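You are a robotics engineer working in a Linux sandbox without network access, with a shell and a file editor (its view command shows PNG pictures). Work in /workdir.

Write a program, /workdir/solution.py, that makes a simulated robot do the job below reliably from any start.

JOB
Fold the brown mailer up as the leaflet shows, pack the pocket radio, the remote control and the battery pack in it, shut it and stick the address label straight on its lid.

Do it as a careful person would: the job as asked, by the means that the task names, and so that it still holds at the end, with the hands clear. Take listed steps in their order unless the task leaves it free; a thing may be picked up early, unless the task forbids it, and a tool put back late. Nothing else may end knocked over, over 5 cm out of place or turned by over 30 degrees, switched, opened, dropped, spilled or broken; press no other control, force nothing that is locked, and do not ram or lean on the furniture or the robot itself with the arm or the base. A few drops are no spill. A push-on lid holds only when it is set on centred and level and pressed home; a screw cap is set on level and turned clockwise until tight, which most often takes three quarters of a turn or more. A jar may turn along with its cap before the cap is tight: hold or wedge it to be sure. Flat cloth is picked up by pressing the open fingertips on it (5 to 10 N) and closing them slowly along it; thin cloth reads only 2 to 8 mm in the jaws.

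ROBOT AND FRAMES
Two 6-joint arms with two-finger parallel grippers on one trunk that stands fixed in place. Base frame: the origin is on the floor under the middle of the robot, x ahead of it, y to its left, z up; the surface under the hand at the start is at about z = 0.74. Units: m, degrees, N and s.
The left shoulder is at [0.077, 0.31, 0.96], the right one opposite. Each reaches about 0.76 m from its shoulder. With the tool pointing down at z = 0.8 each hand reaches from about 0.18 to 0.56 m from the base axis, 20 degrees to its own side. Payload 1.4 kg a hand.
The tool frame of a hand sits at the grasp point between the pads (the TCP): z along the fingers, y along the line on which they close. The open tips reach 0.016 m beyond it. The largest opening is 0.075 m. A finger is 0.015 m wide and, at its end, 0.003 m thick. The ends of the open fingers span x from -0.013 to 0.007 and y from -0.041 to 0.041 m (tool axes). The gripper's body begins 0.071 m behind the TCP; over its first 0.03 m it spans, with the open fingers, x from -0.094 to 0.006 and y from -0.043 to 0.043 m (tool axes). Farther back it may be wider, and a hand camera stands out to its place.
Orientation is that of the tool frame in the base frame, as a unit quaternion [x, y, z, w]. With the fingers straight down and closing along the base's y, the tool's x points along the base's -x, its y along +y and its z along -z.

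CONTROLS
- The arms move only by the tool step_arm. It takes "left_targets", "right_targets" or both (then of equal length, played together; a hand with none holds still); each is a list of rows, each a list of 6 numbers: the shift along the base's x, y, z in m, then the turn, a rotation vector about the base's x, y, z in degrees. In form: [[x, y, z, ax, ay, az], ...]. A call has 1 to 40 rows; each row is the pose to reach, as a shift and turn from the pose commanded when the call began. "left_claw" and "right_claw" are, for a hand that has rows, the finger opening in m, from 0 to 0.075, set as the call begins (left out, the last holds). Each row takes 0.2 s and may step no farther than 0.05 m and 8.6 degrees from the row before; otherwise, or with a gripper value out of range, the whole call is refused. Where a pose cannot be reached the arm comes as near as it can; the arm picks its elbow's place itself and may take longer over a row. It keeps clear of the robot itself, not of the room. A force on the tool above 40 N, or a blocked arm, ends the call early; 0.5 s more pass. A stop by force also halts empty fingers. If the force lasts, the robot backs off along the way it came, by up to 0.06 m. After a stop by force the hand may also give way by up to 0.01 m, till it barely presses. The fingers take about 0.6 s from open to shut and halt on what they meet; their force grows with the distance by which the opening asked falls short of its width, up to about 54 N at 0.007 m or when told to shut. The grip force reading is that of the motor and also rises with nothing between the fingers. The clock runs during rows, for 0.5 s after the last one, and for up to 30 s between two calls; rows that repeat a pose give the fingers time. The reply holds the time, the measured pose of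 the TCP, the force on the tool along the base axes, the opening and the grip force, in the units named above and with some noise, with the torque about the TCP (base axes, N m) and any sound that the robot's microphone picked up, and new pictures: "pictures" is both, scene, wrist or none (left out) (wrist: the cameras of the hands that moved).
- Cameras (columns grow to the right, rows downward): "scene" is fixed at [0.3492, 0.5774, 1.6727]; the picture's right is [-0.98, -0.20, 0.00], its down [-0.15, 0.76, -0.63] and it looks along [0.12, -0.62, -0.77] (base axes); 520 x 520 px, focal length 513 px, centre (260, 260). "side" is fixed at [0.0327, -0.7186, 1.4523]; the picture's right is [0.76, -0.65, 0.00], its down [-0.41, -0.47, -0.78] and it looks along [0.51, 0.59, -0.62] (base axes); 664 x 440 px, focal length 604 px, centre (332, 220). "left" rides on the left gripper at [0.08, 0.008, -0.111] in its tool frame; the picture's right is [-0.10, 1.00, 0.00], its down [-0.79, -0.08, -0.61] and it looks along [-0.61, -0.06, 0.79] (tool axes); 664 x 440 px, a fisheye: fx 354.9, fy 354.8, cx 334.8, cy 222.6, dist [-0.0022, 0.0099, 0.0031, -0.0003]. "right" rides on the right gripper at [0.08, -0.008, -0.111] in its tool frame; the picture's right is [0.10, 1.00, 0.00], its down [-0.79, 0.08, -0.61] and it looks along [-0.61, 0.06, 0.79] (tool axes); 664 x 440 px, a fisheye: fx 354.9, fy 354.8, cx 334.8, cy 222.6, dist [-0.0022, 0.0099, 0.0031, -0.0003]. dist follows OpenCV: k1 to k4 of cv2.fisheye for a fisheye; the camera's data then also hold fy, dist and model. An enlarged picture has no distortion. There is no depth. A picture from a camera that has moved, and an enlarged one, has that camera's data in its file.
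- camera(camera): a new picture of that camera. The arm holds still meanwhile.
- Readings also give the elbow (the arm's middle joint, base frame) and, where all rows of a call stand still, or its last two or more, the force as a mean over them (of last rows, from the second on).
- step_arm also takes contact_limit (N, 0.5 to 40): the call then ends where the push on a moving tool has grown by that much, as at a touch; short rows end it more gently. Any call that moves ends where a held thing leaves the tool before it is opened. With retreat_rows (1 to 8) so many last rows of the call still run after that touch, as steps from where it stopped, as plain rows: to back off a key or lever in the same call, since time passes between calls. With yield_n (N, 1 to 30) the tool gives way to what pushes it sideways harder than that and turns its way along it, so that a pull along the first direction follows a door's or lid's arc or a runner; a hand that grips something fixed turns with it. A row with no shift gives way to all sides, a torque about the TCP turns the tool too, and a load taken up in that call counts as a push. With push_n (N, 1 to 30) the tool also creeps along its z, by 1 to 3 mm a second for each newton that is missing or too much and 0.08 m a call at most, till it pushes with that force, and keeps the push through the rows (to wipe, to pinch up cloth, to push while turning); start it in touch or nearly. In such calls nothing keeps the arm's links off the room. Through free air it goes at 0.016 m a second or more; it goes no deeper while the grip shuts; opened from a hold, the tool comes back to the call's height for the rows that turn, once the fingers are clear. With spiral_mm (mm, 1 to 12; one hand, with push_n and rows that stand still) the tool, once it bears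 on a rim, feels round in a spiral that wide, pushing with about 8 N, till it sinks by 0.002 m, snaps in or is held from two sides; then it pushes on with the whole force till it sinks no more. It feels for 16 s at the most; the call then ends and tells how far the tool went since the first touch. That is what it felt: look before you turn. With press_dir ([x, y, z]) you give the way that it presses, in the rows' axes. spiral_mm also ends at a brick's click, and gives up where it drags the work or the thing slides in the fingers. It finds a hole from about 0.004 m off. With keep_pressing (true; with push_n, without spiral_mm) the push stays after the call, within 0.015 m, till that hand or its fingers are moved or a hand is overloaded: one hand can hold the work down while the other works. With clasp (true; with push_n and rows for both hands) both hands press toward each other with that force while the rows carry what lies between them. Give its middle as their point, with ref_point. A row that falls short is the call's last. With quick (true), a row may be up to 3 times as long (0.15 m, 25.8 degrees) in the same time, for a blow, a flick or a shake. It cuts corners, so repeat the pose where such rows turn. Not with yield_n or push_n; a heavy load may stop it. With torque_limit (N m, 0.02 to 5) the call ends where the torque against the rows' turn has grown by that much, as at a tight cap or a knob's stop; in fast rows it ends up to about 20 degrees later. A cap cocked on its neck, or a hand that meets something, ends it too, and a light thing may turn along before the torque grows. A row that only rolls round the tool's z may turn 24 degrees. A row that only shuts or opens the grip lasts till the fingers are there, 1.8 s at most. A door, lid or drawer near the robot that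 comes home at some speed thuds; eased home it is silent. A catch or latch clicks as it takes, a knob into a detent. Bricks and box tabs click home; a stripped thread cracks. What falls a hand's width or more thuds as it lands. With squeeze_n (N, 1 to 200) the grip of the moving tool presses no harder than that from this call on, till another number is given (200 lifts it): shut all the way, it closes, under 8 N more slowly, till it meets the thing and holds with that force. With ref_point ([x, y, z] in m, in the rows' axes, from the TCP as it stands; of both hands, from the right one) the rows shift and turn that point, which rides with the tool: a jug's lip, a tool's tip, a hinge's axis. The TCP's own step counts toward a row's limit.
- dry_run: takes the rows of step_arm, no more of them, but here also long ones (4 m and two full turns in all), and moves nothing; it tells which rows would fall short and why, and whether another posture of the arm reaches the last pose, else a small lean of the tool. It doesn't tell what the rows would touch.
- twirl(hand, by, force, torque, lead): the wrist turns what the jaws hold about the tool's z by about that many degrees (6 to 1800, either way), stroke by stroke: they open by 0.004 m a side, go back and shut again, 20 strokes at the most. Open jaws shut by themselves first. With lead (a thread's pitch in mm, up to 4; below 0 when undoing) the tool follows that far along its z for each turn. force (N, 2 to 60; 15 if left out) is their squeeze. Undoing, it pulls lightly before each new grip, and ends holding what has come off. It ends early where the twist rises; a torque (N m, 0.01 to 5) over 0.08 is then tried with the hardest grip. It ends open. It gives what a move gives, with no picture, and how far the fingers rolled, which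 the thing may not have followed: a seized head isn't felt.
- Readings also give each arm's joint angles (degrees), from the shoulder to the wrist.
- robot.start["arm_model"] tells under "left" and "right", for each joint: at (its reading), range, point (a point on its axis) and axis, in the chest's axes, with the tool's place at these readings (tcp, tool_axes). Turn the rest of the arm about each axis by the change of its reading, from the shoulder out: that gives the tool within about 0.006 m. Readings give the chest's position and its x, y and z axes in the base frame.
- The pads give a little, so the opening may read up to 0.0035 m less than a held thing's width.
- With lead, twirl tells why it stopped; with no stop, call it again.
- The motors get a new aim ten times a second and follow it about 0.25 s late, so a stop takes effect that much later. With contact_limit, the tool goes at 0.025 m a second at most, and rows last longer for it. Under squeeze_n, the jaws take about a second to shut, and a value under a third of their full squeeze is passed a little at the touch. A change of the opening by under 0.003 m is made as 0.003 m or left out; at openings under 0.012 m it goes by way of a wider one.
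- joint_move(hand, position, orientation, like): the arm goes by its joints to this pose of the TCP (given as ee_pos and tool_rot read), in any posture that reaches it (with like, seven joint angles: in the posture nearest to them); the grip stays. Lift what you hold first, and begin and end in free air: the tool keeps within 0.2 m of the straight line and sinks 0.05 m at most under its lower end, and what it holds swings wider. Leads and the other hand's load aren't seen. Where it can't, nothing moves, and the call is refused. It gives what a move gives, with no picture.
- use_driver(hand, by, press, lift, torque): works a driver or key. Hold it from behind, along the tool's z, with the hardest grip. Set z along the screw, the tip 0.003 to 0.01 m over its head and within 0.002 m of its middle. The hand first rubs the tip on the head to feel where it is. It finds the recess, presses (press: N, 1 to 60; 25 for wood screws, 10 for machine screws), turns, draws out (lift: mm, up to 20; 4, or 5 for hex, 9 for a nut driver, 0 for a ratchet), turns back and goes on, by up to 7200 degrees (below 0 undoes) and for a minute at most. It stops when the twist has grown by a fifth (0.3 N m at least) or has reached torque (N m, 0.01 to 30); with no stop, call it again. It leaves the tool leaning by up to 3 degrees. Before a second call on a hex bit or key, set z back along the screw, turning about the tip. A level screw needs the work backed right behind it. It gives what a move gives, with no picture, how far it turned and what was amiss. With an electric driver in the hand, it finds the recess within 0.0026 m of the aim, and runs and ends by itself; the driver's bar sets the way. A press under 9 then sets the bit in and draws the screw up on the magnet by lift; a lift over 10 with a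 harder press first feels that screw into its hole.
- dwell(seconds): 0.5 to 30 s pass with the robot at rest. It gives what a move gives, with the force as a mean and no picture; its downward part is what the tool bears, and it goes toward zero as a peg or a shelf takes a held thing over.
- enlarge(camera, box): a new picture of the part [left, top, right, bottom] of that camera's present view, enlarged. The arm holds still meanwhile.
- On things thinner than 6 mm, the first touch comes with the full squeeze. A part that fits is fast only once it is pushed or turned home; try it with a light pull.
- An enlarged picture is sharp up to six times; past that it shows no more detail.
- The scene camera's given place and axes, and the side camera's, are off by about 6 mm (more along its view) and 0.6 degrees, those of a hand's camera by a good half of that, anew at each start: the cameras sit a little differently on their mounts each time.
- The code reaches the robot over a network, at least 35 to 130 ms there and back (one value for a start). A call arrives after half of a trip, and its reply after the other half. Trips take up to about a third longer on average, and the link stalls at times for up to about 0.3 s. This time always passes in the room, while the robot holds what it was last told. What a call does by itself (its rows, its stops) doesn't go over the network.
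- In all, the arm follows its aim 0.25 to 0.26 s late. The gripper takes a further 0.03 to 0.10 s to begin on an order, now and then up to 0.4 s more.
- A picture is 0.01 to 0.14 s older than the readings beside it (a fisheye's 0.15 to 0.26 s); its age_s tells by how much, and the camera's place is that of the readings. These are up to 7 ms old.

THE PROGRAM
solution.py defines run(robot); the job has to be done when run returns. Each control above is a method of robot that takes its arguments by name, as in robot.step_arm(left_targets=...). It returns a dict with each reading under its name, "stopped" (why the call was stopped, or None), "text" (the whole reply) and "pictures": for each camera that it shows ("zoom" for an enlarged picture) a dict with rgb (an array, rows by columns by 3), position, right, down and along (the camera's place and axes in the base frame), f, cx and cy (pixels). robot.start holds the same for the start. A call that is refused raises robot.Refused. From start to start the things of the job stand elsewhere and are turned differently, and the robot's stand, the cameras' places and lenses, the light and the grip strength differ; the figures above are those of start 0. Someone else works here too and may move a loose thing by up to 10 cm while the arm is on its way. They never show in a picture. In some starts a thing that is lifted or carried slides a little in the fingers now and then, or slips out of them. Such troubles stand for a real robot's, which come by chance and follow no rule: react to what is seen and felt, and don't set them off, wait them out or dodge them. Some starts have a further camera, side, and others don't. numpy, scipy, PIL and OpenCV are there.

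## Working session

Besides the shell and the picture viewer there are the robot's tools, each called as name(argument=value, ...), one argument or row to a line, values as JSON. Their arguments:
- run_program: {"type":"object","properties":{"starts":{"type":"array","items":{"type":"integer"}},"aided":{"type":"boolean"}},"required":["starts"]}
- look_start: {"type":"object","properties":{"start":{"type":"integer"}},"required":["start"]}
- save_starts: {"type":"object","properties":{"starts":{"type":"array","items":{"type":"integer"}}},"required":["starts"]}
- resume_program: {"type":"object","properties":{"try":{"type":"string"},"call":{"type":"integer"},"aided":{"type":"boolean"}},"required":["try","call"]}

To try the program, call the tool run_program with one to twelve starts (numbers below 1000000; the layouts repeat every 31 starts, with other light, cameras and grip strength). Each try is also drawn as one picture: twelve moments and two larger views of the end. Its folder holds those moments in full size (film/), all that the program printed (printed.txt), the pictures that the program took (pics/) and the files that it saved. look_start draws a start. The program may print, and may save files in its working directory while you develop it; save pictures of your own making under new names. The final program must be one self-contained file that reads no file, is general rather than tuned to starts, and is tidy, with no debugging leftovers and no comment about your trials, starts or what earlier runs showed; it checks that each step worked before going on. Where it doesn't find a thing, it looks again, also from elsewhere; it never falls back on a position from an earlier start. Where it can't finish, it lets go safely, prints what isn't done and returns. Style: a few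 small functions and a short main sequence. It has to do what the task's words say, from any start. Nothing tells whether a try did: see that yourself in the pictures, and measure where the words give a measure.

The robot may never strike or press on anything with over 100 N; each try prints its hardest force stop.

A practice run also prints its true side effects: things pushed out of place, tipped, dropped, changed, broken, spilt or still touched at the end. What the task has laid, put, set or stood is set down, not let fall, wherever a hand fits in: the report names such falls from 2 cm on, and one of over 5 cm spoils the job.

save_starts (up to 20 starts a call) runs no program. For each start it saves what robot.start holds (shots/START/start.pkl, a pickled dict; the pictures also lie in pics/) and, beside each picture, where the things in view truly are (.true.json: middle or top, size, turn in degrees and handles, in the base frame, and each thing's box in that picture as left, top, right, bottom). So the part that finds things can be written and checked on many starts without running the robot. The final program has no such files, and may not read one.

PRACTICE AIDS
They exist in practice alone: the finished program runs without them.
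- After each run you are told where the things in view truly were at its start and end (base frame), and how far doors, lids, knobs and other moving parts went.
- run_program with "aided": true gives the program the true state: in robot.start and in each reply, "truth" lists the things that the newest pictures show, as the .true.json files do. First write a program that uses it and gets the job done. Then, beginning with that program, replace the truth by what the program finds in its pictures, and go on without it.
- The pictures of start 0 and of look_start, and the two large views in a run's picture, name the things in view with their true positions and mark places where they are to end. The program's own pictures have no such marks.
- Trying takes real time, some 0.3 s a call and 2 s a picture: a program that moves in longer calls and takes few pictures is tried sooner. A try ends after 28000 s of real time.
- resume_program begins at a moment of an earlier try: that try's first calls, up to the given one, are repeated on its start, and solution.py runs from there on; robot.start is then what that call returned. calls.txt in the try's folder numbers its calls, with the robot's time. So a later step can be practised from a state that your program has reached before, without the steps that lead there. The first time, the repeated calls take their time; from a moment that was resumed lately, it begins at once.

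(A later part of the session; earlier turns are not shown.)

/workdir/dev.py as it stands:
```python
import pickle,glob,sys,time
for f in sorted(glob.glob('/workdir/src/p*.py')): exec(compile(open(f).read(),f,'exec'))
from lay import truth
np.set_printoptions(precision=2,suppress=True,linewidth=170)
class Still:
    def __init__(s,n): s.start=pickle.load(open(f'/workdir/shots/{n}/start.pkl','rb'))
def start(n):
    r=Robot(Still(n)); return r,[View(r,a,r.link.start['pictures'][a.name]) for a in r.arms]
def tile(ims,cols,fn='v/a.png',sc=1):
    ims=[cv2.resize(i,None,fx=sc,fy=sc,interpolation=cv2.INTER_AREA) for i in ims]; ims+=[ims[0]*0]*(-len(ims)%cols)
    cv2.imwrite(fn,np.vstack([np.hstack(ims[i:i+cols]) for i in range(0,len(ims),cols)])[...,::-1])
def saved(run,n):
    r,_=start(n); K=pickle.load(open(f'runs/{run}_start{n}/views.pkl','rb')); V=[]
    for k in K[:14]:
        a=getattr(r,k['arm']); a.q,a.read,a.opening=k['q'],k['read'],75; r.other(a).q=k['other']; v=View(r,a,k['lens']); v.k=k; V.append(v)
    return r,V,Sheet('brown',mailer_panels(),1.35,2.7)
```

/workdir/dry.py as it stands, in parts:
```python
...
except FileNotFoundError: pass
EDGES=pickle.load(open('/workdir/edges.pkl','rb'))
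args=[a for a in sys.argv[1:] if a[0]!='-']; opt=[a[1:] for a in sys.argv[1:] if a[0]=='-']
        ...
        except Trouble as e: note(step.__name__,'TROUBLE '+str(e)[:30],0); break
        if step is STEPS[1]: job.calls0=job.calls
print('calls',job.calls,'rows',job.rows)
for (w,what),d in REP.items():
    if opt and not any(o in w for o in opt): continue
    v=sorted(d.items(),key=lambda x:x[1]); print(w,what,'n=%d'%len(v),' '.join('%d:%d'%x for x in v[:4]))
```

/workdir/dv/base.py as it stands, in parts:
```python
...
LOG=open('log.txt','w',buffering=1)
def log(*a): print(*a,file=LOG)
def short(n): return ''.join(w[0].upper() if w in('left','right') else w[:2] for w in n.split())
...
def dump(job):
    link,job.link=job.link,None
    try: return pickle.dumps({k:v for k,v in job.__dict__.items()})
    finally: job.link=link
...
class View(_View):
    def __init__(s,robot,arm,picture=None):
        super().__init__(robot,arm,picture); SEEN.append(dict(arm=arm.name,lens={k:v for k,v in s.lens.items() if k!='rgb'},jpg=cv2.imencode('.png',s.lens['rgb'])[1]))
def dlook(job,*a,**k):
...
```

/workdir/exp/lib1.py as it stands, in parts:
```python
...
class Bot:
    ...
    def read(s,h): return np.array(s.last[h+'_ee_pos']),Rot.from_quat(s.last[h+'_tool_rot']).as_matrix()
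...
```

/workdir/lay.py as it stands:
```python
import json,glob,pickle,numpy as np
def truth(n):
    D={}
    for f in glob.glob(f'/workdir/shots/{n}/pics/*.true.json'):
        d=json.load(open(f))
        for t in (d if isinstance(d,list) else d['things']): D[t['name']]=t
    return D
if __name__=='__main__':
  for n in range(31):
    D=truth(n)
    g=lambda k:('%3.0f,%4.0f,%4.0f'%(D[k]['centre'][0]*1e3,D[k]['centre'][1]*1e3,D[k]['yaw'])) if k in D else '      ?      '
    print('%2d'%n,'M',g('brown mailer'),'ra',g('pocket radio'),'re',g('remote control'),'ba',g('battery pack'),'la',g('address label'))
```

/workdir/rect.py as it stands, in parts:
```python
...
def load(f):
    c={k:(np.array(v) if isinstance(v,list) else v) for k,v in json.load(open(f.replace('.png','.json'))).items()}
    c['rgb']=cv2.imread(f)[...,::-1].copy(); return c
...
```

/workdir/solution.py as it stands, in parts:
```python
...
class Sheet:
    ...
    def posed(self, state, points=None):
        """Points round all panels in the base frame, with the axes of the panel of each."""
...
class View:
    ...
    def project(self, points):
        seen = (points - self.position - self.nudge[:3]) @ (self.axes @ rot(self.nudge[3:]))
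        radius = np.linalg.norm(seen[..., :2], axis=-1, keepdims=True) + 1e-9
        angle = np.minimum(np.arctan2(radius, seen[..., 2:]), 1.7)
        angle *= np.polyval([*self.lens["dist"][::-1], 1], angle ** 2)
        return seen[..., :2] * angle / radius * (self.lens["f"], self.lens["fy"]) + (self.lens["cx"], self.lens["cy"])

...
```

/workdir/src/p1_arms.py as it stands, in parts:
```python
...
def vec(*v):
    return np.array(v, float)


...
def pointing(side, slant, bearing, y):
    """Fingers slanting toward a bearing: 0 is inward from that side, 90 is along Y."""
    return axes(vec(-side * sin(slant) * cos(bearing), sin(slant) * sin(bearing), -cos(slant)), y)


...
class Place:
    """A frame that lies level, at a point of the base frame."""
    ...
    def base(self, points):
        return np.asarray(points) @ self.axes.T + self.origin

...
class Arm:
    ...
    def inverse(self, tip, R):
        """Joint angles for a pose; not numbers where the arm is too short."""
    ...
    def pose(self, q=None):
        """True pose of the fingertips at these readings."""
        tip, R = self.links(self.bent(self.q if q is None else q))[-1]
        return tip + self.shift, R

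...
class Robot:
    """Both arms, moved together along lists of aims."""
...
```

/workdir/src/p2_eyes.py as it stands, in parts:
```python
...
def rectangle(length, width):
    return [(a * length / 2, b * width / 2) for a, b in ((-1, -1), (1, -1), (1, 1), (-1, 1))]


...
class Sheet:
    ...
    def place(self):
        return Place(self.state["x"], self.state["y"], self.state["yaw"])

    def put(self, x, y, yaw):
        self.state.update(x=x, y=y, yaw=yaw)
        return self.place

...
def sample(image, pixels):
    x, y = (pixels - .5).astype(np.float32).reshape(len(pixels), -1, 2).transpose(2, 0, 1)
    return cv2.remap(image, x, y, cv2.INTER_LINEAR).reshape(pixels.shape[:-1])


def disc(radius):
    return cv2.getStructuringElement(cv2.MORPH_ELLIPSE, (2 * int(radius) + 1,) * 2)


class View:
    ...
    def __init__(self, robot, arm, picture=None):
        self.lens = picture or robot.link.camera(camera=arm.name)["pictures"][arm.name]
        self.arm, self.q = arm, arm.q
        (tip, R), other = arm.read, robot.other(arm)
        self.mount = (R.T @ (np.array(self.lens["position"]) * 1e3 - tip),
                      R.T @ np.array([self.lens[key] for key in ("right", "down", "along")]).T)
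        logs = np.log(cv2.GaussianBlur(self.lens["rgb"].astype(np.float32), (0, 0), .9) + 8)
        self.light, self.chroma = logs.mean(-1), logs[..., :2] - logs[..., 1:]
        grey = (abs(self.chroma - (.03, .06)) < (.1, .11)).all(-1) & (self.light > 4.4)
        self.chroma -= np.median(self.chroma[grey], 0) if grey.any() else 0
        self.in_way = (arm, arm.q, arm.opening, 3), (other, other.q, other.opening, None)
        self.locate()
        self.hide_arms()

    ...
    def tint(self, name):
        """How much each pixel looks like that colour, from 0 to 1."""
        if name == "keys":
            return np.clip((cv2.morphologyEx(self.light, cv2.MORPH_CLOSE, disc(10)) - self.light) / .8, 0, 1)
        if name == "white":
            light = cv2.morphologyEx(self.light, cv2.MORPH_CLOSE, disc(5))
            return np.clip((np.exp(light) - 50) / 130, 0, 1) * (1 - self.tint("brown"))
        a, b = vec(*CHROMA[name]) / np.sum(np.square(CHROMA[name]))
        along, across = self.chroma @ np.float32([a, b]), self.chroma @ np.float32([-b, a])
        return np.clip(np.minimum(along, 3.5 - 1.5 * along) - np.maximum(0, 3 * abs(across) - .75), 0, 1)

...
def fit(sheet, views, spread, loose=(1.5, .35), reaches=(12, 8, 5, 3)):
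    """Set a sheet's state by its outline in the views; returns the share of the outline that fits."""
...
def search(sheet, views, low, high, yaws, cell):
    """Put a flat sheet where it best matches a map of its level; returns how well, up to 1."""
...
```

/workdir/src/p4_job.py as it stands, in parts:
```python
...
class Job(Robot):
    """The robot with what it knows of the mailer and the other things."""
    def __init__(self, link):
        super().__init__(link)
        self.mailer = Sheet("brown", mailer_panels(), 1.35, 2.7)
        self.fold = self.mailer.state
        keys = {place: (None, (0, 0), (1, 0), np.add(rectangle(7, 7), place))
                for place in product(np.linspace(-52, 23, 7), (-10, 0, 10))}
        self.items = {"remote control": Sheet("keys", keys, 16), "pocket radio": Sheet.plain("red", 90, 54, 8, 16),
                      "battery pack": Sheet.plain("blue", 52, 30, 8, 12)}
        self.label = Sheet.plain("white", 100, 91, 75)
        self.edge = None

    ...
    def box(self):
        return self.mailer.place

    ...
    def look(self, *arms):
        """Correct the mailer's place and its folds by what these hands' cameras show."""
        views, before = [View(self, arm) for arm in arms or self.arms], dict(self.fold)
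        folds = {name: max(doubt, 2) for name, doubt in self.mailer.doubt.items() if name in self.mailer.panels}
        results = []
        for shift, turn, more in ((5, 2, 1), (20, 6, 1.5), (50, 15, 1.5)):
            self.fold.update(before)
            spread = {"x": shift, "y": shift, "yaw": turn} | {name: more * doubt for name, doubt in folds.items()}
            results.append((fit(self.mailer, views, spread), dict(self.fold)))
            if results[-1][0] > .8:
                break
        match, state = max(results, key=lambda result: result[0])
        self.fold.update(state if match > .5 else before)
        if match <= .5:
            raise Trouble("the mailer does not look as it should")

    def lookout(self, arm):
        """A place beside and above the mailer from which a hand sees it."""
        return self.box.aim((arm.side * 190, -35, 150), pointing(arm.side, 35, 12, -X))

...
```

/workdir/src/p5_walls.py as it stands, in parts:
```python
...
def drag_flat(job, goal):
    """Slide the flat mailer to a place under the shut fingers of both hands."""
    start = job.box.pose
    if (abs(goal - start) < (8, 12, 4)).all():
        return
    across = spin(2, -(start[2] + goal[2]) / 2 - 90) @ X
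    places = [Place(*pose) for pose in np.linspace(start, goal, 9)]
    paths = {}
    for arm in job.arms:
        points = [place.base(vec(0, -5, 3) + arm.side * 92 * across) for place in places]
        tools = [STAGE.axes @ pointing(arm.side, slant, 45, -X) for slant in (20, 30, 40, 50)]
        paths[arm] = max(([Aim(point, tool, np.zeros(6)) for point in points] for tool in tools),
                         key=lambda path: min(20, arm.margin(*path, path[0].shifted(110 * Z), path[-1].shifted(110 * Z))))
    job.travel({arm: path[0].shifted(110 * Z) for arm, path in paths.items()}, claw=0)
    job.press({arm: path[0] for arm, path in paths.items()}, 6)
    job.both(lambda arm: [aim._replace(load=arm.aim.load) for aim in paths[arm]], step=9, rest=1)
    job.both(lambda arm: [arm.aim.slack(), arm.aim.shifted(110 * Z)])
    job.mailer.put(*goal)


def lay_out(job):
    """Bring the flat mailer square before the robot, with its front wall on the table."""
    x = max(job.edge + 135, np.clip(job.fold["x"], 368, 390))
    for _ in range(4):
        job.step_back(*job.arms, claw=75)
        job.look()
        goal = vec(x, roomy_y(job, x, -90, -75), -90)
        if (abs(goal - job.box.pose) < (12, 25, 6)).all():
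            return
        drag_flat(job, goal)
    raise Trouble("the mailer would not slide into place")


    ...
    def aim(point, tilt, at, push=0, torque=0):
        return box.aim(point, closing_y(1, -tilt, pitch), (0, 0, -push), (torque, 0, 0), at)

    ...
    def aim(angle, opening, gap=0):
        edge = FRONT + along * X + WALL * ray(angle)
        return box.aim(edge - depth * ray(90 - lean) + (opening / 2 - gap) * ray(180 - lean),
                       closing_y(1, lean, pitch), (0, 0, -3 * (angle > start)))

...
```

View /workdir/v/a.png

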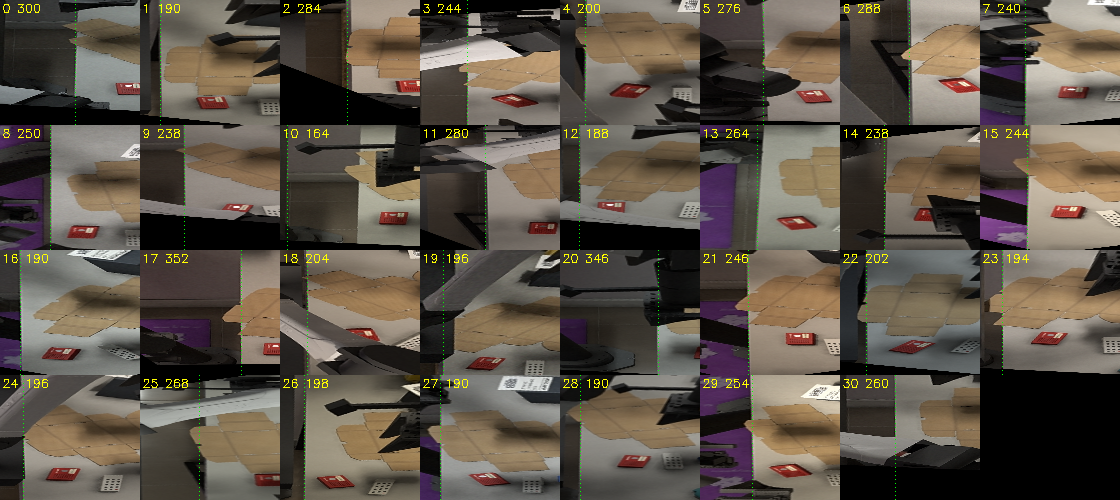

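```bash
cd /workdir && python3 - <<'EOF'
import pickle,re
E=pickle.load(open('edges.pkl','rb')); E[10]=306.; pickle.dump(E,open('edges.pkl','wb'))
s=open('src/p4_job.py').read()
s=s.replace('''        return self.box.aim((arm.side * 190, -35, 150), pointing(arm.side, 35, 12, -X))''','''        place = Place(*np.clip(self.box.pose, (385, -100, -95), (450, 60, -85)))
        return place.aim((arm.side * 190, -35, 150), pointing(arm.side, 35, 12, -X))''')
s=s.replace('''        match, state = max(results, key=lambda result: result[0])
        self.fold.update(state if match > .5 else before)
        if match <= .5:''','''        self.match, state = max(results, key=lambda result: result[0])
        self.fold.update(state if self.match > .5 else before)
        if self.match <= .5:''')
open('src/p4_job.py','w').write(s)
s=open('src/p5_walls.py').read()
s=s.replace('''    places = [Place(*pose) for pose in np.linspace(start, goal, 9)]
''','''    middle = vec(0, np.clip(385 - start[0], -5, 90), 3)
    places = [Place(*pose) for pose in np.linspace(start, goal, 9)]
''').replace("place.base(vec(0, -5, 3) + arm.side * 92 * across)","place.base(middle + arm.side * 92 * across)")
s=s.replace("x = max(job.edge + 135, np.clip(job.fold[\"x\"], 368, 390))","x = max(job.edge + 135, np.clip(job.fold[\"x\"], 380, 400))")
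open('src/p5_walls.py','w').write(s)
s=open('dry.py').read()
s=s.replace("        if step is STEPS[1]: job.calls0=job.calls\n","        if step is STEPS[1]: job.calls0=job.calls\n        if 'pose' in opt: print(N if step is STEPS[0] else '',job.box.pose.round().astype(int),end='\\n' if step is STEPS[-1] else '')\n")
open('dry.py','w').write(s)
EOF
(python3 dry.py $(seq 0 15) > /tmp/d1 &  python3 dry.py $(seq 16 30) > /tmp/d2; wait); cat /tmp/d1 /tmp/d2; ./b all
```

```text
calls 83 rows 565
slide:138<raise_back:161 rhand:shoulder n=1 6:134
steady:144<slide:140<raise_back:161 rhand:shoulder n=1 6:134
raise_front card:control n=1 12:1
raise_back card:control n=1 12:1
calls 83 rows 567
slide:138<raise_back:161 rhand:shoulder n=1 18:134
steady:144<slide:140<raise_back:161 rhand:shoulder n=1 18:134
raise_back card:control n=1 28:1
overbend_front card:control n=1 28:1
1108 solution.py
```

run_program(
  starts=[14,0],
  aided=true,
)

```text
start 14: the program ran to its end; ended at 21 s after 21 calls; force stops 0; side effects: none; picture: runs/108_start14/film.png
truly, at the start (base frame, m): brown mailer middle [0.376, -0.081, 0.741], turned -82.0 degrees; pocket radio middle [0.334, 0.216, 0.748], turned -82.0 degrees; brown mailer inside top [0.38, -0.08, 0.743], turned -82.0 degrees; remote control middle [0.462, 0.275, 0.748], turned -116.0 degrees; battery pack middle [0.545, 0.192, 0.748], turned -96.0 degrees; address label middle [0.449, -0.428, 0.815], turned -71.0 degrees; brown mailer front wall middle [0.289, -0.093, 0.741], turned to 0.0 degrees (shut 90.0, open 0.0); brown mailer right front ear middle [0.306, -0.21, 0.741], turned to -0.0 degrees (shut 90.0, open 0.0); brown mailer right outer wall middle [0.393, -0.212, 0.741], turned to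 -0.0 degrees (shut 90.0, open 0.0); brown mailer left front ear middle [0.274, 0.025, 0.741], turned to -0.0 degrees (shut 90.0, open 0.0); brown mailer right wall top middle [0.398, -0.249, 0.741], turned to 0.0 degrees (shut 90.0, open 0.0); brown mailer back wall middle [0.463, -0.069, 0.741], turned to -0.0 degrees (shut 90.0, open 0.0); brown mailer left outer wall middle [0.358, 0.05, 0.741], turned to -0.0 degrees (shut 90.0, open 0.0); brown mailer right back ear middle [0.477, -0.187, 0.741], turned to 0.0 degrees (shut 90.0, open 0.0); brown mailer right inner wall middle [0.403, -0.286, 0.741], turned to 0.0 degrees (shut 90.0, open 0.0); brown mailer left wall top middle [0.353, 0.087, 0.741], turned to 0.0 degrees (shut 90.0, open 0.0)
truly, at the end (base frame, m): brown mailer middle [0.376, -0.081, 0.741], turned -82.0 degrees; pocket radio middle [0.334, 0.216, 0.748], turned -82.0 degrees; brown mailer inside top [0.38, -0.08, 0.743], turned -82.0 degrees; remote control middle [0.462, 0.275, 0.748], turned -116.0 degrees; battery pack middle [0.545, 0.192, 0.748], turned -96.0 degrees; address label middle [0.449, -0.428, 0.815], turned -71.0 degrees; brown mailer left wall top middle [0.353, 0.087, 0.741], turned to 0.0 degrees (shut 90.0, open 0.0); brown mailer left outer wall middle [0.358, 0.05, 0.741], turned to -0.0 degrees (shut 90.0, open 0.0); brown mailer left inner wall middle [0.348, 0.124, 0.741], turned to 0.0 degrees (shut 90.0, open 0.0); brown mailer right outer wall middle [0.393, -0.212, 0.741], turned to -0.0 degrees (shut 90.0, open 0.0); brown mailer right front ear middle [0.306, -0.21, 0.741], turned to -0.0 degrees (shut 90.0, open 0.0); brown mailer right wall top middle [0.398, -0.249, 0.741], turned to 0.0 degrees (shut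 90.0, open 0.0); brown mailer left front ear middle [0.274, 0.025, 0.741], turned to -0.0 degrees (shut 90.0, open 0.0); brown mailer left back ear middle [0.445, 0.048, 0.741], turned to 0.0 degrees (shut 90.0, open 0.0); brown mailer front wall middle [0.289, -0.093, 0.741], turned to 0.0 degrees (shut 90.0, open 0.0); brown mailer right inner wall middle [0.403, -0.286, 0.741], turned to 0.0 degrees (shut 90.0, open 0.0)
truly, parts that move: brown mailer front wall turns from 90 (shut) to 0 (open) degrees: 0 at the start, 0 to 0 on the way, 0 at the end; brown mailer right front ear turns from 90 (shut) to 0 (open) degrees: -0 at the start, -0 to -0 on the way, -0 at the end; brown mailer right outer wall turns from 90 (shut) to 0 (open) degrees: -0 at the start, -0 to -0 on the way, -0 at the end; brown mailer left front ear turns from 90 (shut) to 0 (open) degrees: -0 at the start, -0 to -0 on the way, -0 at the end; brown mailer right wall top turns from 90 (shut) to 0 (open) degrees: 0 at the start, 0 to 0 on the way, 0 at the end; brown mailer back wall turns from 90 (shut) to 0 (open) degrees: -0 at the start, -0 to -0 on the way, -0 at the end; brown mailer left outer wall turns from 90 (shut) to 0 (open) degrees: -0 at the start, -0 to -0 on the way, -0 at the end; brown mailer right back ear turns from 90 (shut) to 0 (open) degrees: 0 at the start, 0 to 0 on the way, 0 at the end
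Traceback (most recent call last):
  File "solution.py", line 1102, in drive
    log('STEP',k,step.__name__); attempt(job,step)
                                 ~~~~~~~^^^^^^^^^^
  File "solution.py", line 1031, in attempt
    step(job)
    ~~~~^^^^^
  File "solution.py", line 776, in survey
    find(job, job.left, job.items, spots(job.left))
    ~~~~^^^^^^^^^^^^^^^^^^^^^^^^^^^^^^^^^^^^^^^^^^^
  File "solution.py", line 1080, in dfind
    job.link.truth={}; SEEN.clear(); before=dump(job)
                                            ~~~~^^^^^
  File "solution.py", line 1061, in dump
    try: return pickle.dumps({k:v for k,v in job.__dict__.items()})
                ~~~~~~~~~~~~^^^^^^^^^^^^^^^^^^^^^^^^^^^^^^^^^^^^^^^
_pickle.PicklingError: Can't pickle <class '<run_path>.Arm'>: import of module '<run_path>' failed

start 0: the program ran to its end; ended at 21 s after 21 calls; force stops 0; side effects: none; picture: runs/108_start0/film.png
truly, at the start (base frame, m): brown mailer middle [0.453, -0.14, 0.741], turned -129.0 degrees; pocket radio middle [0.407, 0.209, 0.748], turned -94.0 degrees; brown mailer inside top [0.456, -0.143, 0.743], turned -129.0 degrees; remote control middle [0.486, 0.251, 0.748], turned -89.0 degrees; battery pack middle [0.594, 0.232, 0.748], turned -75.0 degrees; address label middle [0.534, -0.466, 0.815], turned -98.0 degrees; brown mailer right front ear middle [0.311, -0.179, 0.741], turned to -0.0 degrees (shut 90.0, open 0.0); brown mailer right outer wall middle [0.37, -0.244, 0.741], turned to -0.0 degrees (shut 90.0, open 0.0); brown mailer right wall top middle [0.346, -0.273, 0.741], turned to -0.0 degrees (shut 90.0, open 0.0); brown mailer front wall middle [0.384, -0.085, 0.741], turned to 0.0 degrees (shut 90.0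, open 0.0); brown mailer right inner wall middle [0.323, -0.301, 0.741], turned to 0.0 degrees (shut 90.0, open 0.0); brown mailer right back ear middle [0.446, -0.287, 0.741], turned to 0.0 degrees (shut 90.0, open 0.0); brown mailer back wall middle [0.521, -0.195, 0.741], turned to -0.0 degrees (shut 90.0, open 0.0); brown mailer left front ear middle [0.459, 0.007, 0.741], turned to -0.0 degrees (shut 90.0, open 0.0); brown mailer left outer wall middle [0.535, -0.037, 0.741], turned to -0.0 degrees (shut 90.0, open 0.0); brown mailer right lid wing middle [0.518, -0.337, 0.741], turned to 0.0 degrees (shut 90.0, open 0.0)
truly, at the end (base frame, m): brown mailer middle [0.453, -0.14, 0.741], turned -129.0 degrees; pocket radio middle [0.407, 0.209, 0.748], turned -94.0 degrees; brown mailer inside top [0.456, -0.143, 0.743], turned -129.0 degrees; remote control middle [0.486, 0.251, 0.748], turned -89.0 degrees; battery pack middle [0.594, 0.232, 0.748], turned -75.0 degrees; address label middle [0.534, -0.466, 0.815], turned -98.0 degrees; brown mailer right front ear middle [0.311, -0.179, 0.741], turned to -0.0 degrees (shut 90.0, open 0.0); brown mailer right outer wall middle [0.37, -0.244, 0.741], turned to -0.0 degrees (shut 90.0, open 0.0); brown mailer right wall top middle [0.346, -0.273, 0.741], turned to -0.0 degrees (shut 90.0, open 0.0); brown mailer front wall middle [0.384, -0.085, 0.741], turned to 0.0 degrees (shut 90.0, open 0.0); brown mailer right inner wall middle [0.323, -0.301, 0.741], turned to 0.0 degrees (shut 90.0, open 0.0); brown mailer left front ear middle [0.459, 0.007, 0.741], turned to -0.0 degrees (shut 90.0, open 0.0); brown mailer right back ear middle [0.446, -0.287, 0.741], turned to 0.0 degrees (shut 90.0, open 0.0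); brown mailer back wall middle [0.521, -0.195, 0.741], turned to -0.0 degrees (shut 90.0, open 0.0); brown mailer left outer wall middle [0.535, -0.037, 0.741], turned to -0.0 degrees (shut 90.0, open 0.0); brown mailer right lid wing middle [0.518, -0.337, 0.741], turned to 0.0 degrees (shut 90.0, open 0.0)
truly, parts that move: brown mailer right front ear turns from 90 (shut) to 0 (open) degrees: -0 at the start, -0 to -0 on the way, -0 at the end; brown mailer right outer wall turns from 90 (shut) to 0 (open) degrees: -0 at the start, -0 to -0 on the way, -0 at the end; brown mailer right wall top turns from 90 (shut) to 0 (open) degrees: -0 at the start, -0 to -0 on the way, -0 at the end; brown mailer front wall turns from 90 (shut) to 0 (open) degrees: 0 at the start, 0 to 0 on the way, 0 at the end; brown mailer right inner wall turns from 90 (shut) to 0 (open) degrees: 0 at the start, 0 to 0 on the way, 0 at the end; brown mailer right back ear turns from 90 (shut) to 0 (open) degrees: 0 at the start, 0 to 0 on the way, 0 at the end; brown mailer back wall turns from 90 (shut) to 0 (open) degrees: -0 at the start, -0 to -0 on the way, -0 at the end; brown mailer left front ear turns from 90 (shut) to 0 (open) degrees: -0 at the start, -0 to -0 on the way, -0 at the end
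Traceback (most recent call last):
  File "solution.py", line 1102, in drive
    log('STEP',k,step.__name__); attempt(job,step)
                                 ~~~~~~~^^^^^^^^^^
  File "solution.py", line 1031, in attempt
    step(job)
    ~~~~^^^^^
  File "solution.py", line 776, in survey
    find(job, job.left, job.items, spots(job.left))
    ~~~~^^^^^^^^^^^^^^^^^^^^^^^^^^^^^^^^^^^^^^^^^^^
  File "solution.py", line 1080, in dfind
    job.link.truth={}; SEEN.clear(); before=dump(job)
                                            ~~~~^^^^^
  File "solution.py", line 1061, in dump
    try: return pickle.dumps({k:v for k,v in job.__dict__.items()})
                ~~~~~~~~~~~~^^^^^^^^^^^^^^^^^^^^^^^^^^^^^^^^^^^^^^^
_pickle.PicklingError: Can't pickle <class '<run_path>.Arm'>: import of module '<run_path>' failed
```

```bash
cd /workdir && python3 - <<'EOF'
s=open('dv/base.py').read()
s=s.replace("def log(*a)","""import types; sys.modules['sol']=types.ModuleType('sol')
for _n,_c in list(globals().items()):
    if isinstance(_c,type) and _c.__module__==__name__: _c.__module__='sol'; setattr(sys.modules['sol'],_n,_c)
def log(*a)""",1)
open('dv/base.py','w').write(s)
s=open('dev.py').read()
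s+='''sys.modules['sol']=sys.modules[__name__]
class Replay:
    def __init__(s,c): s.start=Still(0).start; s.seen=list(c['seen'])
    def camera(s,camera):
        p=next(p for p in s.seen if p['arm']==camera); return {'pictures':{camera:dict(p['lens'],rgb=cv2.imdecode(p['jpg'],1))}}
def case(run,k):
    c=pickle.load(open(glob.glob(f'/workdir/runs/{run}*/cases.pkl')[0],'rb'))[k]; job=Job(Replay(c)); job.__dict__.update(pickle.loads(c['job']),link=job.link); return job,c
def overlay(view,sheet,state=None,col=(0,255,0)):
    im=view.lens['rgb'].copy(); px=view.project(sheet.posed(state or sheet.state)[0])
    for k in range(len(sheet.panels)): cv2.polylines(im,[np.round((px[sheet.owner==k]-.5)*8).astype(np.int32)],True,col,1,cv2.LINE_AA,3)
    return im
'''
open('dev.py','w').write(s)
EOF
./b all; cd /tmp && python3 -c "
import runpy,sys; sys.path.insert(0,'/workdir')
g=runpy.run_path('/workdir/solution.py'); import pickle
class S: start=pickle.load(open('/workdir/shots/0/start.pkl','rb')); Refused=KeyError
j=g['Job'](g['Link'](S)); b=g['dump'](j); print(len(b)); pickle.loads(b)"
```

```text
1111 solution.py
84130
```

run_program(
  starts=[14,0],
  aided=true,
)

```text
start 14: the program ran to its end; ended at 43 s after 35 calls; force stops 0; side effects: none; picture: runs/109_start14/film.png
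truly, at the start (base frame, m): brown mailer middle [0.376, -0.081, 0.741], turned -82.0 degrees; pocket radio middle [0.334, 0.216, 0.748], turned -82.0 degrees; brown mailer inside top [0.38, -0.08, 0.743], turned -82.0 degrees; remote control middle [0.462, 0.275, 0.748], turned -116.0 degrees; battery pack middle [0.545, 0.192, 0.748], turned -96.0 degrees; address label middle [0.449, -0.428, 0.815], turned -71.0 degrees; brown mailer front wall middle [0.289, -0.093, 0.741], turned to 0.0 degrees (shut 90.0, open 0.0); brown mailer right front ear middle [0.306, -0.21, 0.741], turned to -0.0 degrees (shut 90.0, open 0.0); brown mailer right outer wall middle [0.393, -0.212, 0.741], turned to -0.0 degrees (shut 90.0, open 0.0); brown mailer left front ear middle [0.274, 0.025, 0.741], turned to -0.0 degrees (shut 90.0, open 0.0); brown mailer right wall top middle [0.398, -0.249, 0.741], turned to 0.0 degrees (shut 90.0, open 0.0); brown mailer back wall middle [0.463, -0.069, 0.741], turned to -0.0 degrees (shut 90.0, open 0.0); brown mailer left outer wall middle [0.358, 0.05, 0.741], turned to -0.0 degrees (shut 90.0, open 0.0); brown mailer right back ear middle [0.477, -0.187, 0.741], turned to 0.0 degrees (shut 90.0, open 0.0); brown mailer right inner wall middle [0.403, -0.286, 0.741], turned to 0.0 degrees (shut 90.0, open 0.0); brown mailer left wall top middle [0.353, 0.087, 0.741], turned to 0.0 degrees (shut 90.0, open 0.0)
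truly, at the end (base frame, m): brown mailer middle [0.376, -0.081, 0.741], turned -82.0 degrees; pocket radio middle [0.334, 0.216, 0.748], turned -82.0 degrees; brown mailer inside top [0.38, -0.08, 0.743], turned -82.0 degrees; remote control middle [0.462, 0.275, 0.748], turned -116.0 degrees; battery pack middle [0.545, 0.192, 0.748], turned -96.0 degrees; address label middle [0.449, -0.428, 0.815], turned -71.0 degrees; brown mailer right outer wall middle [0.393, -0.212, 0.741], turned to -0.0 degrees (shut 90.0, open 0.0); brown mailer right front ear middle [0.306, -0.21, 0.741], turned to -0.0 degrees (shut 90.0, open 0.0); brown mailer right wall top middle [0.398, -0.249, 0.741], turned to 0.0 degrees (shut 90.0, open 0.0); brown mailer front wall middle [0.289, -0.093, 0.741], turned to 0.0 degrees (shut 90.0, open 0.0); brown mailer right inner wall middle [0.403, -0.286, 0.741], turned to 0.0 degrees (shut 90.0, open 0.0); brown mailer right back ear middle [0.477, -0.187, 0.741], turned to 0.0 degrees (shut 90.0, open 0.0); brown mailer left inner wall middle [0.348, 0.124, 0.741], turned to 0.0 degrees (shut 90.0, open 0.0); brown mailer left wall top middle [0.353, 0.087, 0.741], turned to 0.0 degrees (shut 90.0, open 0.0); brown mailer back wall middle [0.463, -0.069, 0.741], turned to -0.0 degrees (shut 90.0, open 0.0); brown mailer left outer wall middle [0.358, 0.05, 0.741], turned to -0.0 degrees (shut 90.0, open 0.0)
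truly, parts that move: brown mailer front wall turns from 90 (shut) to 0 (open) degrees: 0 at the start, 0 to 0 on the way, 0 at the end; brown mailer right front ear turns from 90 (shut) to 0 (open) degrees: -0 at the start, -0 to -0 on the way, -0 at the end; brown mailer right outer wall turns from 90 (shut) to 0 (open) degrees: -0 at the start, -0 to -0 on the way, -0 at the end; brown mailer left front ear turns from 90 (shut) to 0 (open) degrees: -0 at the start, -0 to -0 on the way, -0 at the end; brown mailer right wall top turns from 90 (shut) to 0 (open) degrees: 0 at the start, 0 to 0 on the way, 0 at the end; brown mailer back wall turns from 90 (shut) to 0 (open) degrees: -0 at the start, -0 to -0 on the way, -0 at the end; brown mailer left outer wall turns from 90 (shut) to 0 (open) degrees: -0 at the start, -0 to -0 on the way, -0 at the end; brown mailer right back ear turns from 90 (shut) to 0 (open) degrees: 0 at the start, 0 to 0 on the way, 0 at the end
FAILED 0 survey not found: remote control

start 0: the program ran to its end; ended at 42 s after 35 calls; force stops 0; side effects: none; picture: runs/109_start0/film.png
truly, at the start (base frame, m): brown mailer middle [0.453, -0.14, 0.741], turned -129.0 degrees; pocket radio middle [0.407, 0.209, 0.748], turned -94.0 degrees; brown mailer inside top [0.456, -0.143, 0.743], turned -129.0 degrees; remote control middle [0.486, 0.251, 0.748], turned -89.0 degrees; battery pack middle [0.594, 0.232, 0.748], turned -75.0 degrees; address label middle [0.534, -0.466, 0.815], turned -98.0 degrees; brown mailer right front ear middle [0.311, -0.179, 0.741], turned to -0.0 degrees (shut 90.0, open 0.0); brown mailer right outer wall middle [0.37, -0.244, 0.741], turned to -0.0 degrees (shut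 90.0, open 0.0); brown mailer right wall top middle [0.346, -0.273, 0.741], turned to -0.0 degrees (shut 90.0, open 0.0); brown mailer front wall middle [0.384, -0.085, 0.741], turned to 0.0 degrees (shut 90.0, open 0.0); brown mailer right inner wall middle [0.323, -0.301, 0.741], turned to 0.0 degrees (shut 90.0, open 0.0); brown mailer right back ear middle [0.446, -0.287, 0.741], turned to 0.0 degrees (shut 90.0, open 0.0); brown mailer back wall middle [0.521, -0.195, 0.741], turned to -0.0 degrees (shut 90.0, open 0.0); brown mailer left front ear middle [0.459, 0.007, 0.741], turned to -0.0 degrees (shut 90.0, open 0.0); brown mailer left outer wall middle [0.535, -0.037, 0.741], turned to -0.0 degrees (shut 90.0, open 0.0); brown mailer right lid wing middle [0.518, -0.337, 0.741], turned to 0.0 degrees (shut 90.0, open 0.0)
truly, at the end (base frame, m): brown mailer middle [0.453, -0.14, 0.741], turned -129.0 degrees; pocket radio middle [0.407, 0.209, 0.748], turned -94.0 degrees; brown mailer inside top [0.456, -0.143, 0.743], turned -129.0 degrees; remote control middle [0.486, 0.251, 0.748], turned -89.0 degrees; battery pack middle [0.594, 0.232, 0.748], turned -75.0 degrees; address label middle [0.534, -0.466, 0.815], turned -98.0 degrees; brown mailer right front ear middle [0.311, -0.179, 0.741], turned to -0.0 degrees (shut 90.0, open 0.0); brown mailer right outer wall middle [0.37, -0.244, 0.741], turned to -0.0 degrees (shut 90.0, open 0.0); brown mailer right wall top middle [0.346, -0.273, 0.741], turned to -0.0 degrees (shut 90.0, open 0.0); brown mailer front wall middle [0.384, -0.085, 0.741], turned to 0.0 degrees (shut 90.0, open 0.0); brown mailer right inner wall middle [0.323, -0.301, 0.741], turned to 0.0 degrees (shut 90.0, open 0.0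); brown mailer right back ear middle [0.446, -0.287, 0.741], turned to 0.0 degrees (shut 90.0, open 0.0); brown mailer back wall middle [0.521, -0.195, 0.741], turned to -0.0 degrees (shut 90.0, open 0.0); brown mailer left front ear middle [0.459, 0.007, 0.741], turned to -0.0 degrees (shut 90.0, open 0.0); brown mailer right lid wing middle [0.518, -0.337, 0.741], turned to 0.0 degrees (shut 90.0, open 0.0); brown mailer left outer wall middle [0.535, -0.037, 0.741], turned to -0.0 degrees (shut 90.0, open 0.0)
truly, parts that move: brown mailer right front ear turns from 90 (shut) to 0 (open) degrees: -0 at the start, -0 to -0 on the way, -0 at the end; brown mailer right outer wall turns from 90 (shut) to 0 (open) degrees: -0 at the start, -0 to -0 on the way, -0 at the end; brown mailer right wall top turns from 90 (shut) to 0 (open) degrees: -0 at the start, -0 to -0 on the way, -0 at the end; brown mailer front wall turns from 90 (shut) to 0 (open) degrees: 0 at the start, 0 to 0 on the way, 0 at the end; brown mailer right inner wall turns from 90 (shut) to 0 (open) degrees: 0 at the start, 0 to 0 on the way, 0 at the end; brown mailer right back ear turns from 90 (shut) to 0 (open) degrees: 0 at the start, 0 to 0 on the way, 0 at the end; brown mailer back wall turns from 90 (shut) to 0 (open) degrees: -0 at the start, -0 to -0 on the way, -0 at the end; brown mailer left front ear turns from 90 (shut) to 0 (open) degrees: -0 at the start, -0 to -0 on the way, -0 at the end
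FAILED 0 survey not found: remote control
```

```bash
cd /workdir && grep -h FIND runs/109*/log.txt; cat > /tmp/e.py <<'EOF'
import sys; sys.path.insert(0,'/workdir')
from dev import *
ims=[]
for run in ('109_start14','109_start0'):
    job,c=case(run,0)
    for p in c['seen'][:2]:
        job.left.read=job.left.read; v=View(job,job.left,dict(p['lens'],rgb=cv2.imdecode(p['jpg'],1)))
        ims+=[v.lens['rgb'],np.dstack([v.tint('keys')*255]*3).astype(np.uint8)]
tile(ims,2,sc=.8)
EOF
python3 /tmp/e.py
```

```text
FIND 0 7 remote control [272. 362. -90.] [-214.  111.   -1.]
FIND 0 7 pocket radio [408.5 203.4 -94.6] [ 1.5 -5.6 -0.6]
FIND 0 7 battery pack [591.3 222.4 -75.2] [-2.7 -9.6 -0.2]
FIND 0 7 remote control [366. 186.  -2.] [-96. -89. 114.]
FIND 0 7 pocket radio [336.7 218.  -83. ] [ 2.7  2.  -1. ]
FIND 0 7 battery pack [548.1 191.5 -94.8] [ 3.1 -0.5  1.2]
```

View /workdir/v/a.png

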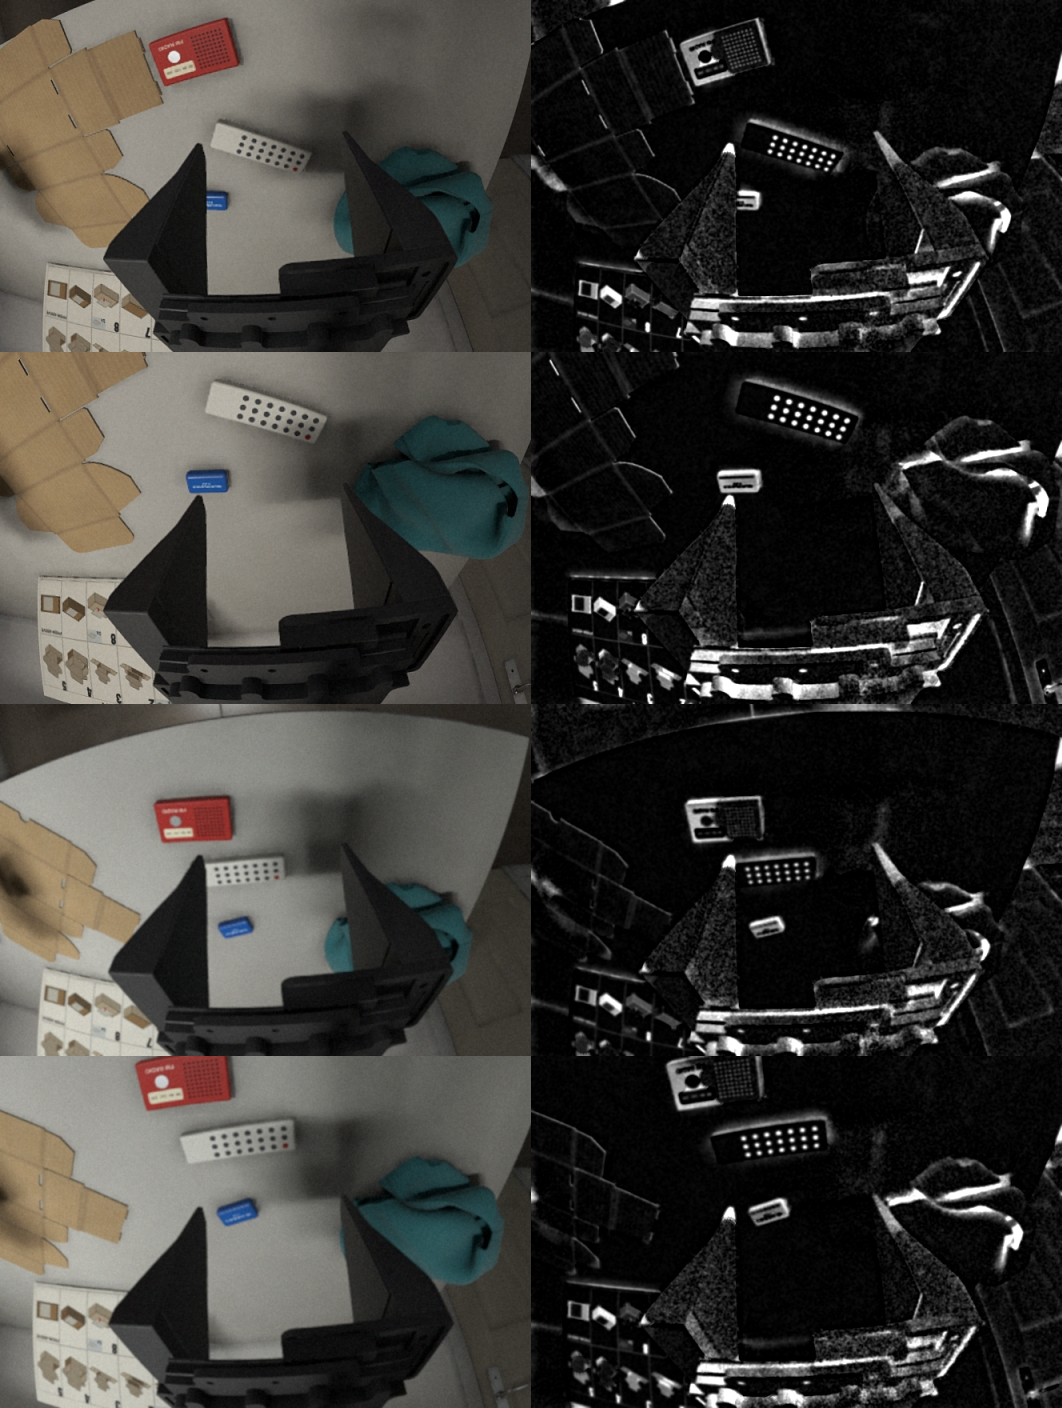

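```bash
cd /workdir && sed -i "s/SEEN.append(dict(arm=arm.name,/SEEN.append(dict(arm=arm.name,q=arm.q,read=arm.read,/" dv/base.py && cat > /tmp/e.py <<'EOF'
import sys; sys.path.insert(0,'/workdir')
from dev import *
def view_of(job,p):
    a=getattr(job,p['arm']); L=p['lens']; Rc=np.array([L[k] for k in('right','down','along')]).T
    s=Still(0).start; r0=Robot(Still(0)); v0=View(r0,getattr(r0,p['arm']),s['pictures'][p['arm']])
    R=Rc@v0.mount[1].T; tip=np.array(L['position'])*1e3-R@v0.mount[0]; a.read=(tip,R); a.q=a.inverse(tip,R)
    return View(job,a,dict(L,rgb=cv2.imdecode(p['jpg'],1)))
ims=[]
for run in ('109_start14','109_start0'):
    job,c=case(run,0); t=c['truth']['remote control']; P=Place(t['centre'][0]*1e3,t['centre'][1]*1e3,t['yaw'])
    for p in c['seen'][1:5:3]:
        v=view_of(job,p); g=np.stack(np.meshgrid(np.arange(-80,80,.25),np.arange(40,-40,-.25),[16]),-1)[:,:,0]; u=v.project(P.base(g))
        I=np.stack([sample(v.lens['rgb'][...,k].astype(np.float32),u) for k in range(3)],-1).astype(np.uint8).copy(); ims.append(I)
        K=sample(v.tint('keys'),u); n,_,st,ce=cv2.connectedComponentsWithStats((K>.5).astype(np.uint8))
        print(run,[(round(x/4-80,1),round(40-y/4,1),round(2*np.sqrt(s[4]/np.pi)/4,1)) for (x,y),s in zip(ce[1:].tolist(),st[1:].tolist()) if 100<s[4]<1500][:21].__repr__().replace('np.float64',''))
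        th=job.items['remote control']; print(search(th,[v],P.pose[:2]-100,P.pose[:2]+100,range(-170,10,4),2),th.place.pose-P.pose,fit(th,[v],{"x": 3, "y": 3, "yaw": 4}, (.5, .1), (5, 4, 3)),th.place.pose-P.pose)
tile(ims,2,sc=.7)
EOF
python3 /tmp/e.py
```

```text
109_start14 [(-39.8, 13.6, (6.0)), (-52.0, 13.7, (5.7)), (-27.5, 13.7, (5.7)), (-14.9, 13.4, (5.8)), (-2.5, 13.5, (5.8)), (9.8, 13.4, (5.8)), (22.2, 13.4, (5.6)), (-52.2, 3.3, (5.8)), (-39.7, 3.3, (5.7)), (-27.3, 3.2, (5.8)), (-14.9, 3.1, (5.7)), (-2.5, 3.1, (5.9)), (9.8, 3.1, (5.8)), (22.2, 3.0, (5.8)), (-52.2, -7.1, (5.8)), (-39.8, -7.2, (5.9)), (-27.3, -7.2, (5.7)), (-15.0, -7.2, (5.7)), (-2.6, -7.2, (5.8)), (9.9, -7.4, (5.8)), (22.2, -7.4, (5.8))]
0.28595104813575745 [ 4. -2.  2.] 0.484375 [ 3.55 -0.19 -0.27]
109_start14 [(35.1, 23.6, (7.2)), (-49.7, 13.5, (5.7)), (-24.8, 13.4, (5.8)), (-12.3, 13.4, (5.8)), (-0.1, 13.6, (5.8)), (12.5, 13.5, (5.9)), (24.9, 13.5, (6.1)), (-37.3, 13.5, (5.7)), (-49.7, 3.0, (5.7)), (-37.2, 3.0, (5.8)), (-24.8, 3.0, (5.7)), (-12.6, 3.1, (6.0)), (0.0, 3.1, (5.9)), (12.4, 3.0, (5.9)), (25.0, 3.1, (6.1)), (12.5, -7.2, (6.0)), (24.9, -7.2, (6.0)), (-49.7, -7.4, (6.0)), (-37.3, -7.3, (6.0)), (-24.8, -7.4, (5.8)), (-12.3, -7.3, (5.9))]
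0.2927680015563965 [ 2. -4. -2.] 0.6172839506172839 [ 1.98 -3.06 -0.96]
109_start0 [(-41.4, 12.5, (4.5)), (-29.0, 12.5, (4.8)), (-16.7, 12.3, (4.9)), (8.1, 12.3, (4.7)), (-4.2, 12.3, (4.9)), (20.4, 12.0, (4.7)), (32.9, 11.8, (5.0)), (-41.5, 2.3, (5.1)), (-29.2, 2.1, (5.0)), (-16.8, 2.0, (4.9)), (-4.4, 1.7, (4.9)), (8.0, 1.8, (4.9)), (20.4, 1.6, (4.8)), (32.8, 1.4, (5.0)), (-41.7, -8.0, (4.8)), (-29.1, -8.2, (4.9)), (-16.9, -8.4, (5.1)), (-4.5, -8.5, (5.3)), (7.8, -8.7, (5.0)), (20.1, -8.8, (4.7)), (32.6, -8.9, (5.0))]
0.21023976802825928 [  4. -10.  -1.] 0.5813953488372093 [ 1.95 -9.75 -0.85]
109_start0 [(-27.9, 12.8, (4.4)), (-15.4, 12.6, (4.5)), (21.7, 12.3, (5.2)), (-40.3, 12.6, (3.8)), (-3.0, 12.5, (4.4)), (9.6, 12.4, (4.2)), (33.8, 12.2, (4.9)), (-40.2, 2.3, (4.9)), (-27.9, 2.2, (4.9)), (-15.5, 2.1, (4.6)), (-3.1, 2.0, (4.8)), (9.5, 2.1, (4.6)), (21.8, 1.8, (5.4)), (33.8, 2.0, (5.0)), (-40.3, -8.1, (4.9)), (-27.9, -8.3, (4.9)), (-15.6, -8.3, (5.1)), (21.6, -8.4, (5.5)), (-3.3, -8.5, (4.8)), (9.3, -8.5, (4.8)), (33.6, -8.5, (4.8))]
0.19649046659469604 [  4. -12.   3.] 0.515625 [  2.6  -11.01  -0.34]
```

```bash
cd /workdir && python3 - <<'EOF'
s=open('src/p2_eyes.py').read()
s=s.replace('''            return np.clip((cv2.morphologyEx(self.light, cv2.MORPH_CLOSE, disc(10)) - self.light) / .8, 0, 1)''','''            ground = cv2.morphologyEx(self.light, cv2.MORPH_CLOSE, disc(7))
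            return np.clip((ground - self.light) / .4 - .1, 0, 1) * (ground > 4.2)''')
open('src/p2_eyes.py','w').write(s)
s=open('src/p4_job.py').read()
s=s.replace("rectangle(7, 7), place","rectangle(6, 6), place").replace("np.linspace(-52, 23, 7), (-10, 0, 10)","np.linspace(-52.2, 22.2, 7), (-10.4, 0, 10.4)")
open('src/p4_job.py','w').write(s)
s=open('dev.py').read()
s+='''def view_of(job,p):
    a=getattr(job,p['arm']); L=p['lens']
    if 'q' in p: a.q,a.read=p['q'],p['read']
    else:
        Rc=np.array([L[k] for k in('right','down','along')]).T; r0=Robot(Still(0)); v0=View(r0,getattr(r0,p['arm']),r0.link.start['pictures'][p['arm']])
        R=Rc@v0.mount[1].T; tip=np.array(L['position'])*1e3-R@v0.mount[0]; a.read=(tip,R); a.q=a.inverse(tip,R)
    return View(job,a,dict(L,rgb=cv2.imdecode(p['jpg'],1)))
'''
open('dev.py','w').write(s)
EOF
cat > /tmp/e.py <<'EOF'
import sys; sys.path.insert(0,'/workdir')
from dev import *
def test(job,v,T,names):
    o=''
    for n,th in names.items():
        if n not in T: continue
        t=T[n]; P=vec(t['centre'][0]*1e3,t['centre'][1]*1e3,t['yaw']); th.put(*P); px=v.project(th.posed(th.state)[0]); vis=sample(v.clear,px).mean()
        s=search(th,[v],(200,-600 if 'lab' in n else 0),(700,-150 if 'lab' in n else 600),range(-170,10,4),2); m=fit(th,[v],{"x": 3, "y": 3, "yaw": 4}, (.5, .1), (5, 4, 3)); e=th.place.pose-P
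        o+=' %s v%.0f s%.2f m%.2f e%.0f,%.0f |'%(n[:2],vis*9,s,m,np.linalg.norm(e[:2]),e[2])
    print(o)
for run in ('109_start14','109_start0'):
    job,c=case(run,0)
    for p in c['seen']: test(job,view_of(job,p),c['truth'],job.items)
for n in range(0,31,2):
    job=Job(Still(n)); print(n,end=''); test(job,View(job,job.right,job.link.start['pictures']['right']),truth(n),{'address label':job.label})
EOF
python3 /tmp/e.py
```

```text
 re v9 s0.38 m0.69 e2,-0 | po v9 s0.74 m0.77 e4,-1 | ba v3 s0.29 m0.15 e14,51 |
 re v9 s0.36 m0.55 e3,-1 | po v0 s0.25 m0.00 e268,32 | ba v8 s0.67 m0.52 e3,-5 |
 re v8 s0.34 m0.75 e2,-0 | po v9 s0.75 m0.50 e4,-1 | ba v0 s0.28 m0.00 e286,102 |
 re v9 s0.39 m0.57 e5,0 | po v2 s0.25 m0.00 e276,84 | ba v9 s0.76 m0.57 e6,1 |
 re v9 s0.40 m0.61 e4,-1 | po v0 s0.25 m0.00 e247,80 | ba v7 s0.66 m0.76 e3,2 |
 re v9 s0.38 m0.66 e6,-1 | po v9 s0.68 m0.49 e6,-1 | ba v9 s0.69 m0.75 e6,1 |
 re v5 s0.21 m0.46 e12,-1 | po v9 s0.76 m0.63 e3,-1 | ba v2 s0.27 m0.00 e236,82 |
 re v9 s0.27 m0.64 e6,-1 | po v9 s0.74 m0.48 e3,-1 | ba v9 s0.65 m0.59 e6,5 |
 re v9 s0.32 m0.70 e11,-1 | po v6 s0.54 m0.69 e7,-1 | ba v9 s0.75 m0.46 e10,5 |
 re v5 s0.22 m0.51 e116,-5 | po v5 s0.40 m0.45 e3,-10 | ba v1 s0.28 m0.00 e283,81 |
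 re v9 s0.31 m0.56 e8,-1 | po v9 s0.72 m0.48 e5,-1 | ba v9 s0.75 m0.46 e6,0 |
 re v9 s0.27 m0.32 e256,-30 | po v7 s0.65 m0.62 e7,1 | ba v2 s0.32 m0.40 e22,-84 |
 re v9 s0.29 m0.67 e7,-1 | po v9 s0.65 m0.52 e4,-1 | ba v9 s0.71 m0.64 e9,5 |
 re v2 s0.29 m0.42 e249,-39 | po v7 s0.48 m0.62 e6,-0 | ba v0 s0.27 m0.00 e176,61 |
0 ad v8 s0.47 m0.61 e20,84 |
2 ad v7 s0.64 m0.69 e51,-5 |
4 ad v7 s0.51 m0.91 e16,-3 |
6 ad v9 s0.65 m0.89 e5,3 |
8 ad v8 s0.52 m0.93 e2,0 |
10 ad v3 s0.37 m0.34 e199,17 |
12 ad v9 s0.60 m0.95 e25,-3 |
14 ad v9 s0.59 m0.97 e21,2 |
16 ad v9 s0.56 m0.81 e19,-1 |
18 ad v5 s0.49 m0.79 e13,90 |
20 ad v1 s0.28 m0.33 e235,12 |
22 ad v9 s0.51 m0.46 e33,0 |
24 ad v8 s0.50 m0.44 e61,-93 |
26 ad v5 s0.43 m0.52 e167,21 |
28 ad v9 s0.48 m0.52 e23,-0 |
30 ad v9 s0.58 m0.86 e5,3 |
```

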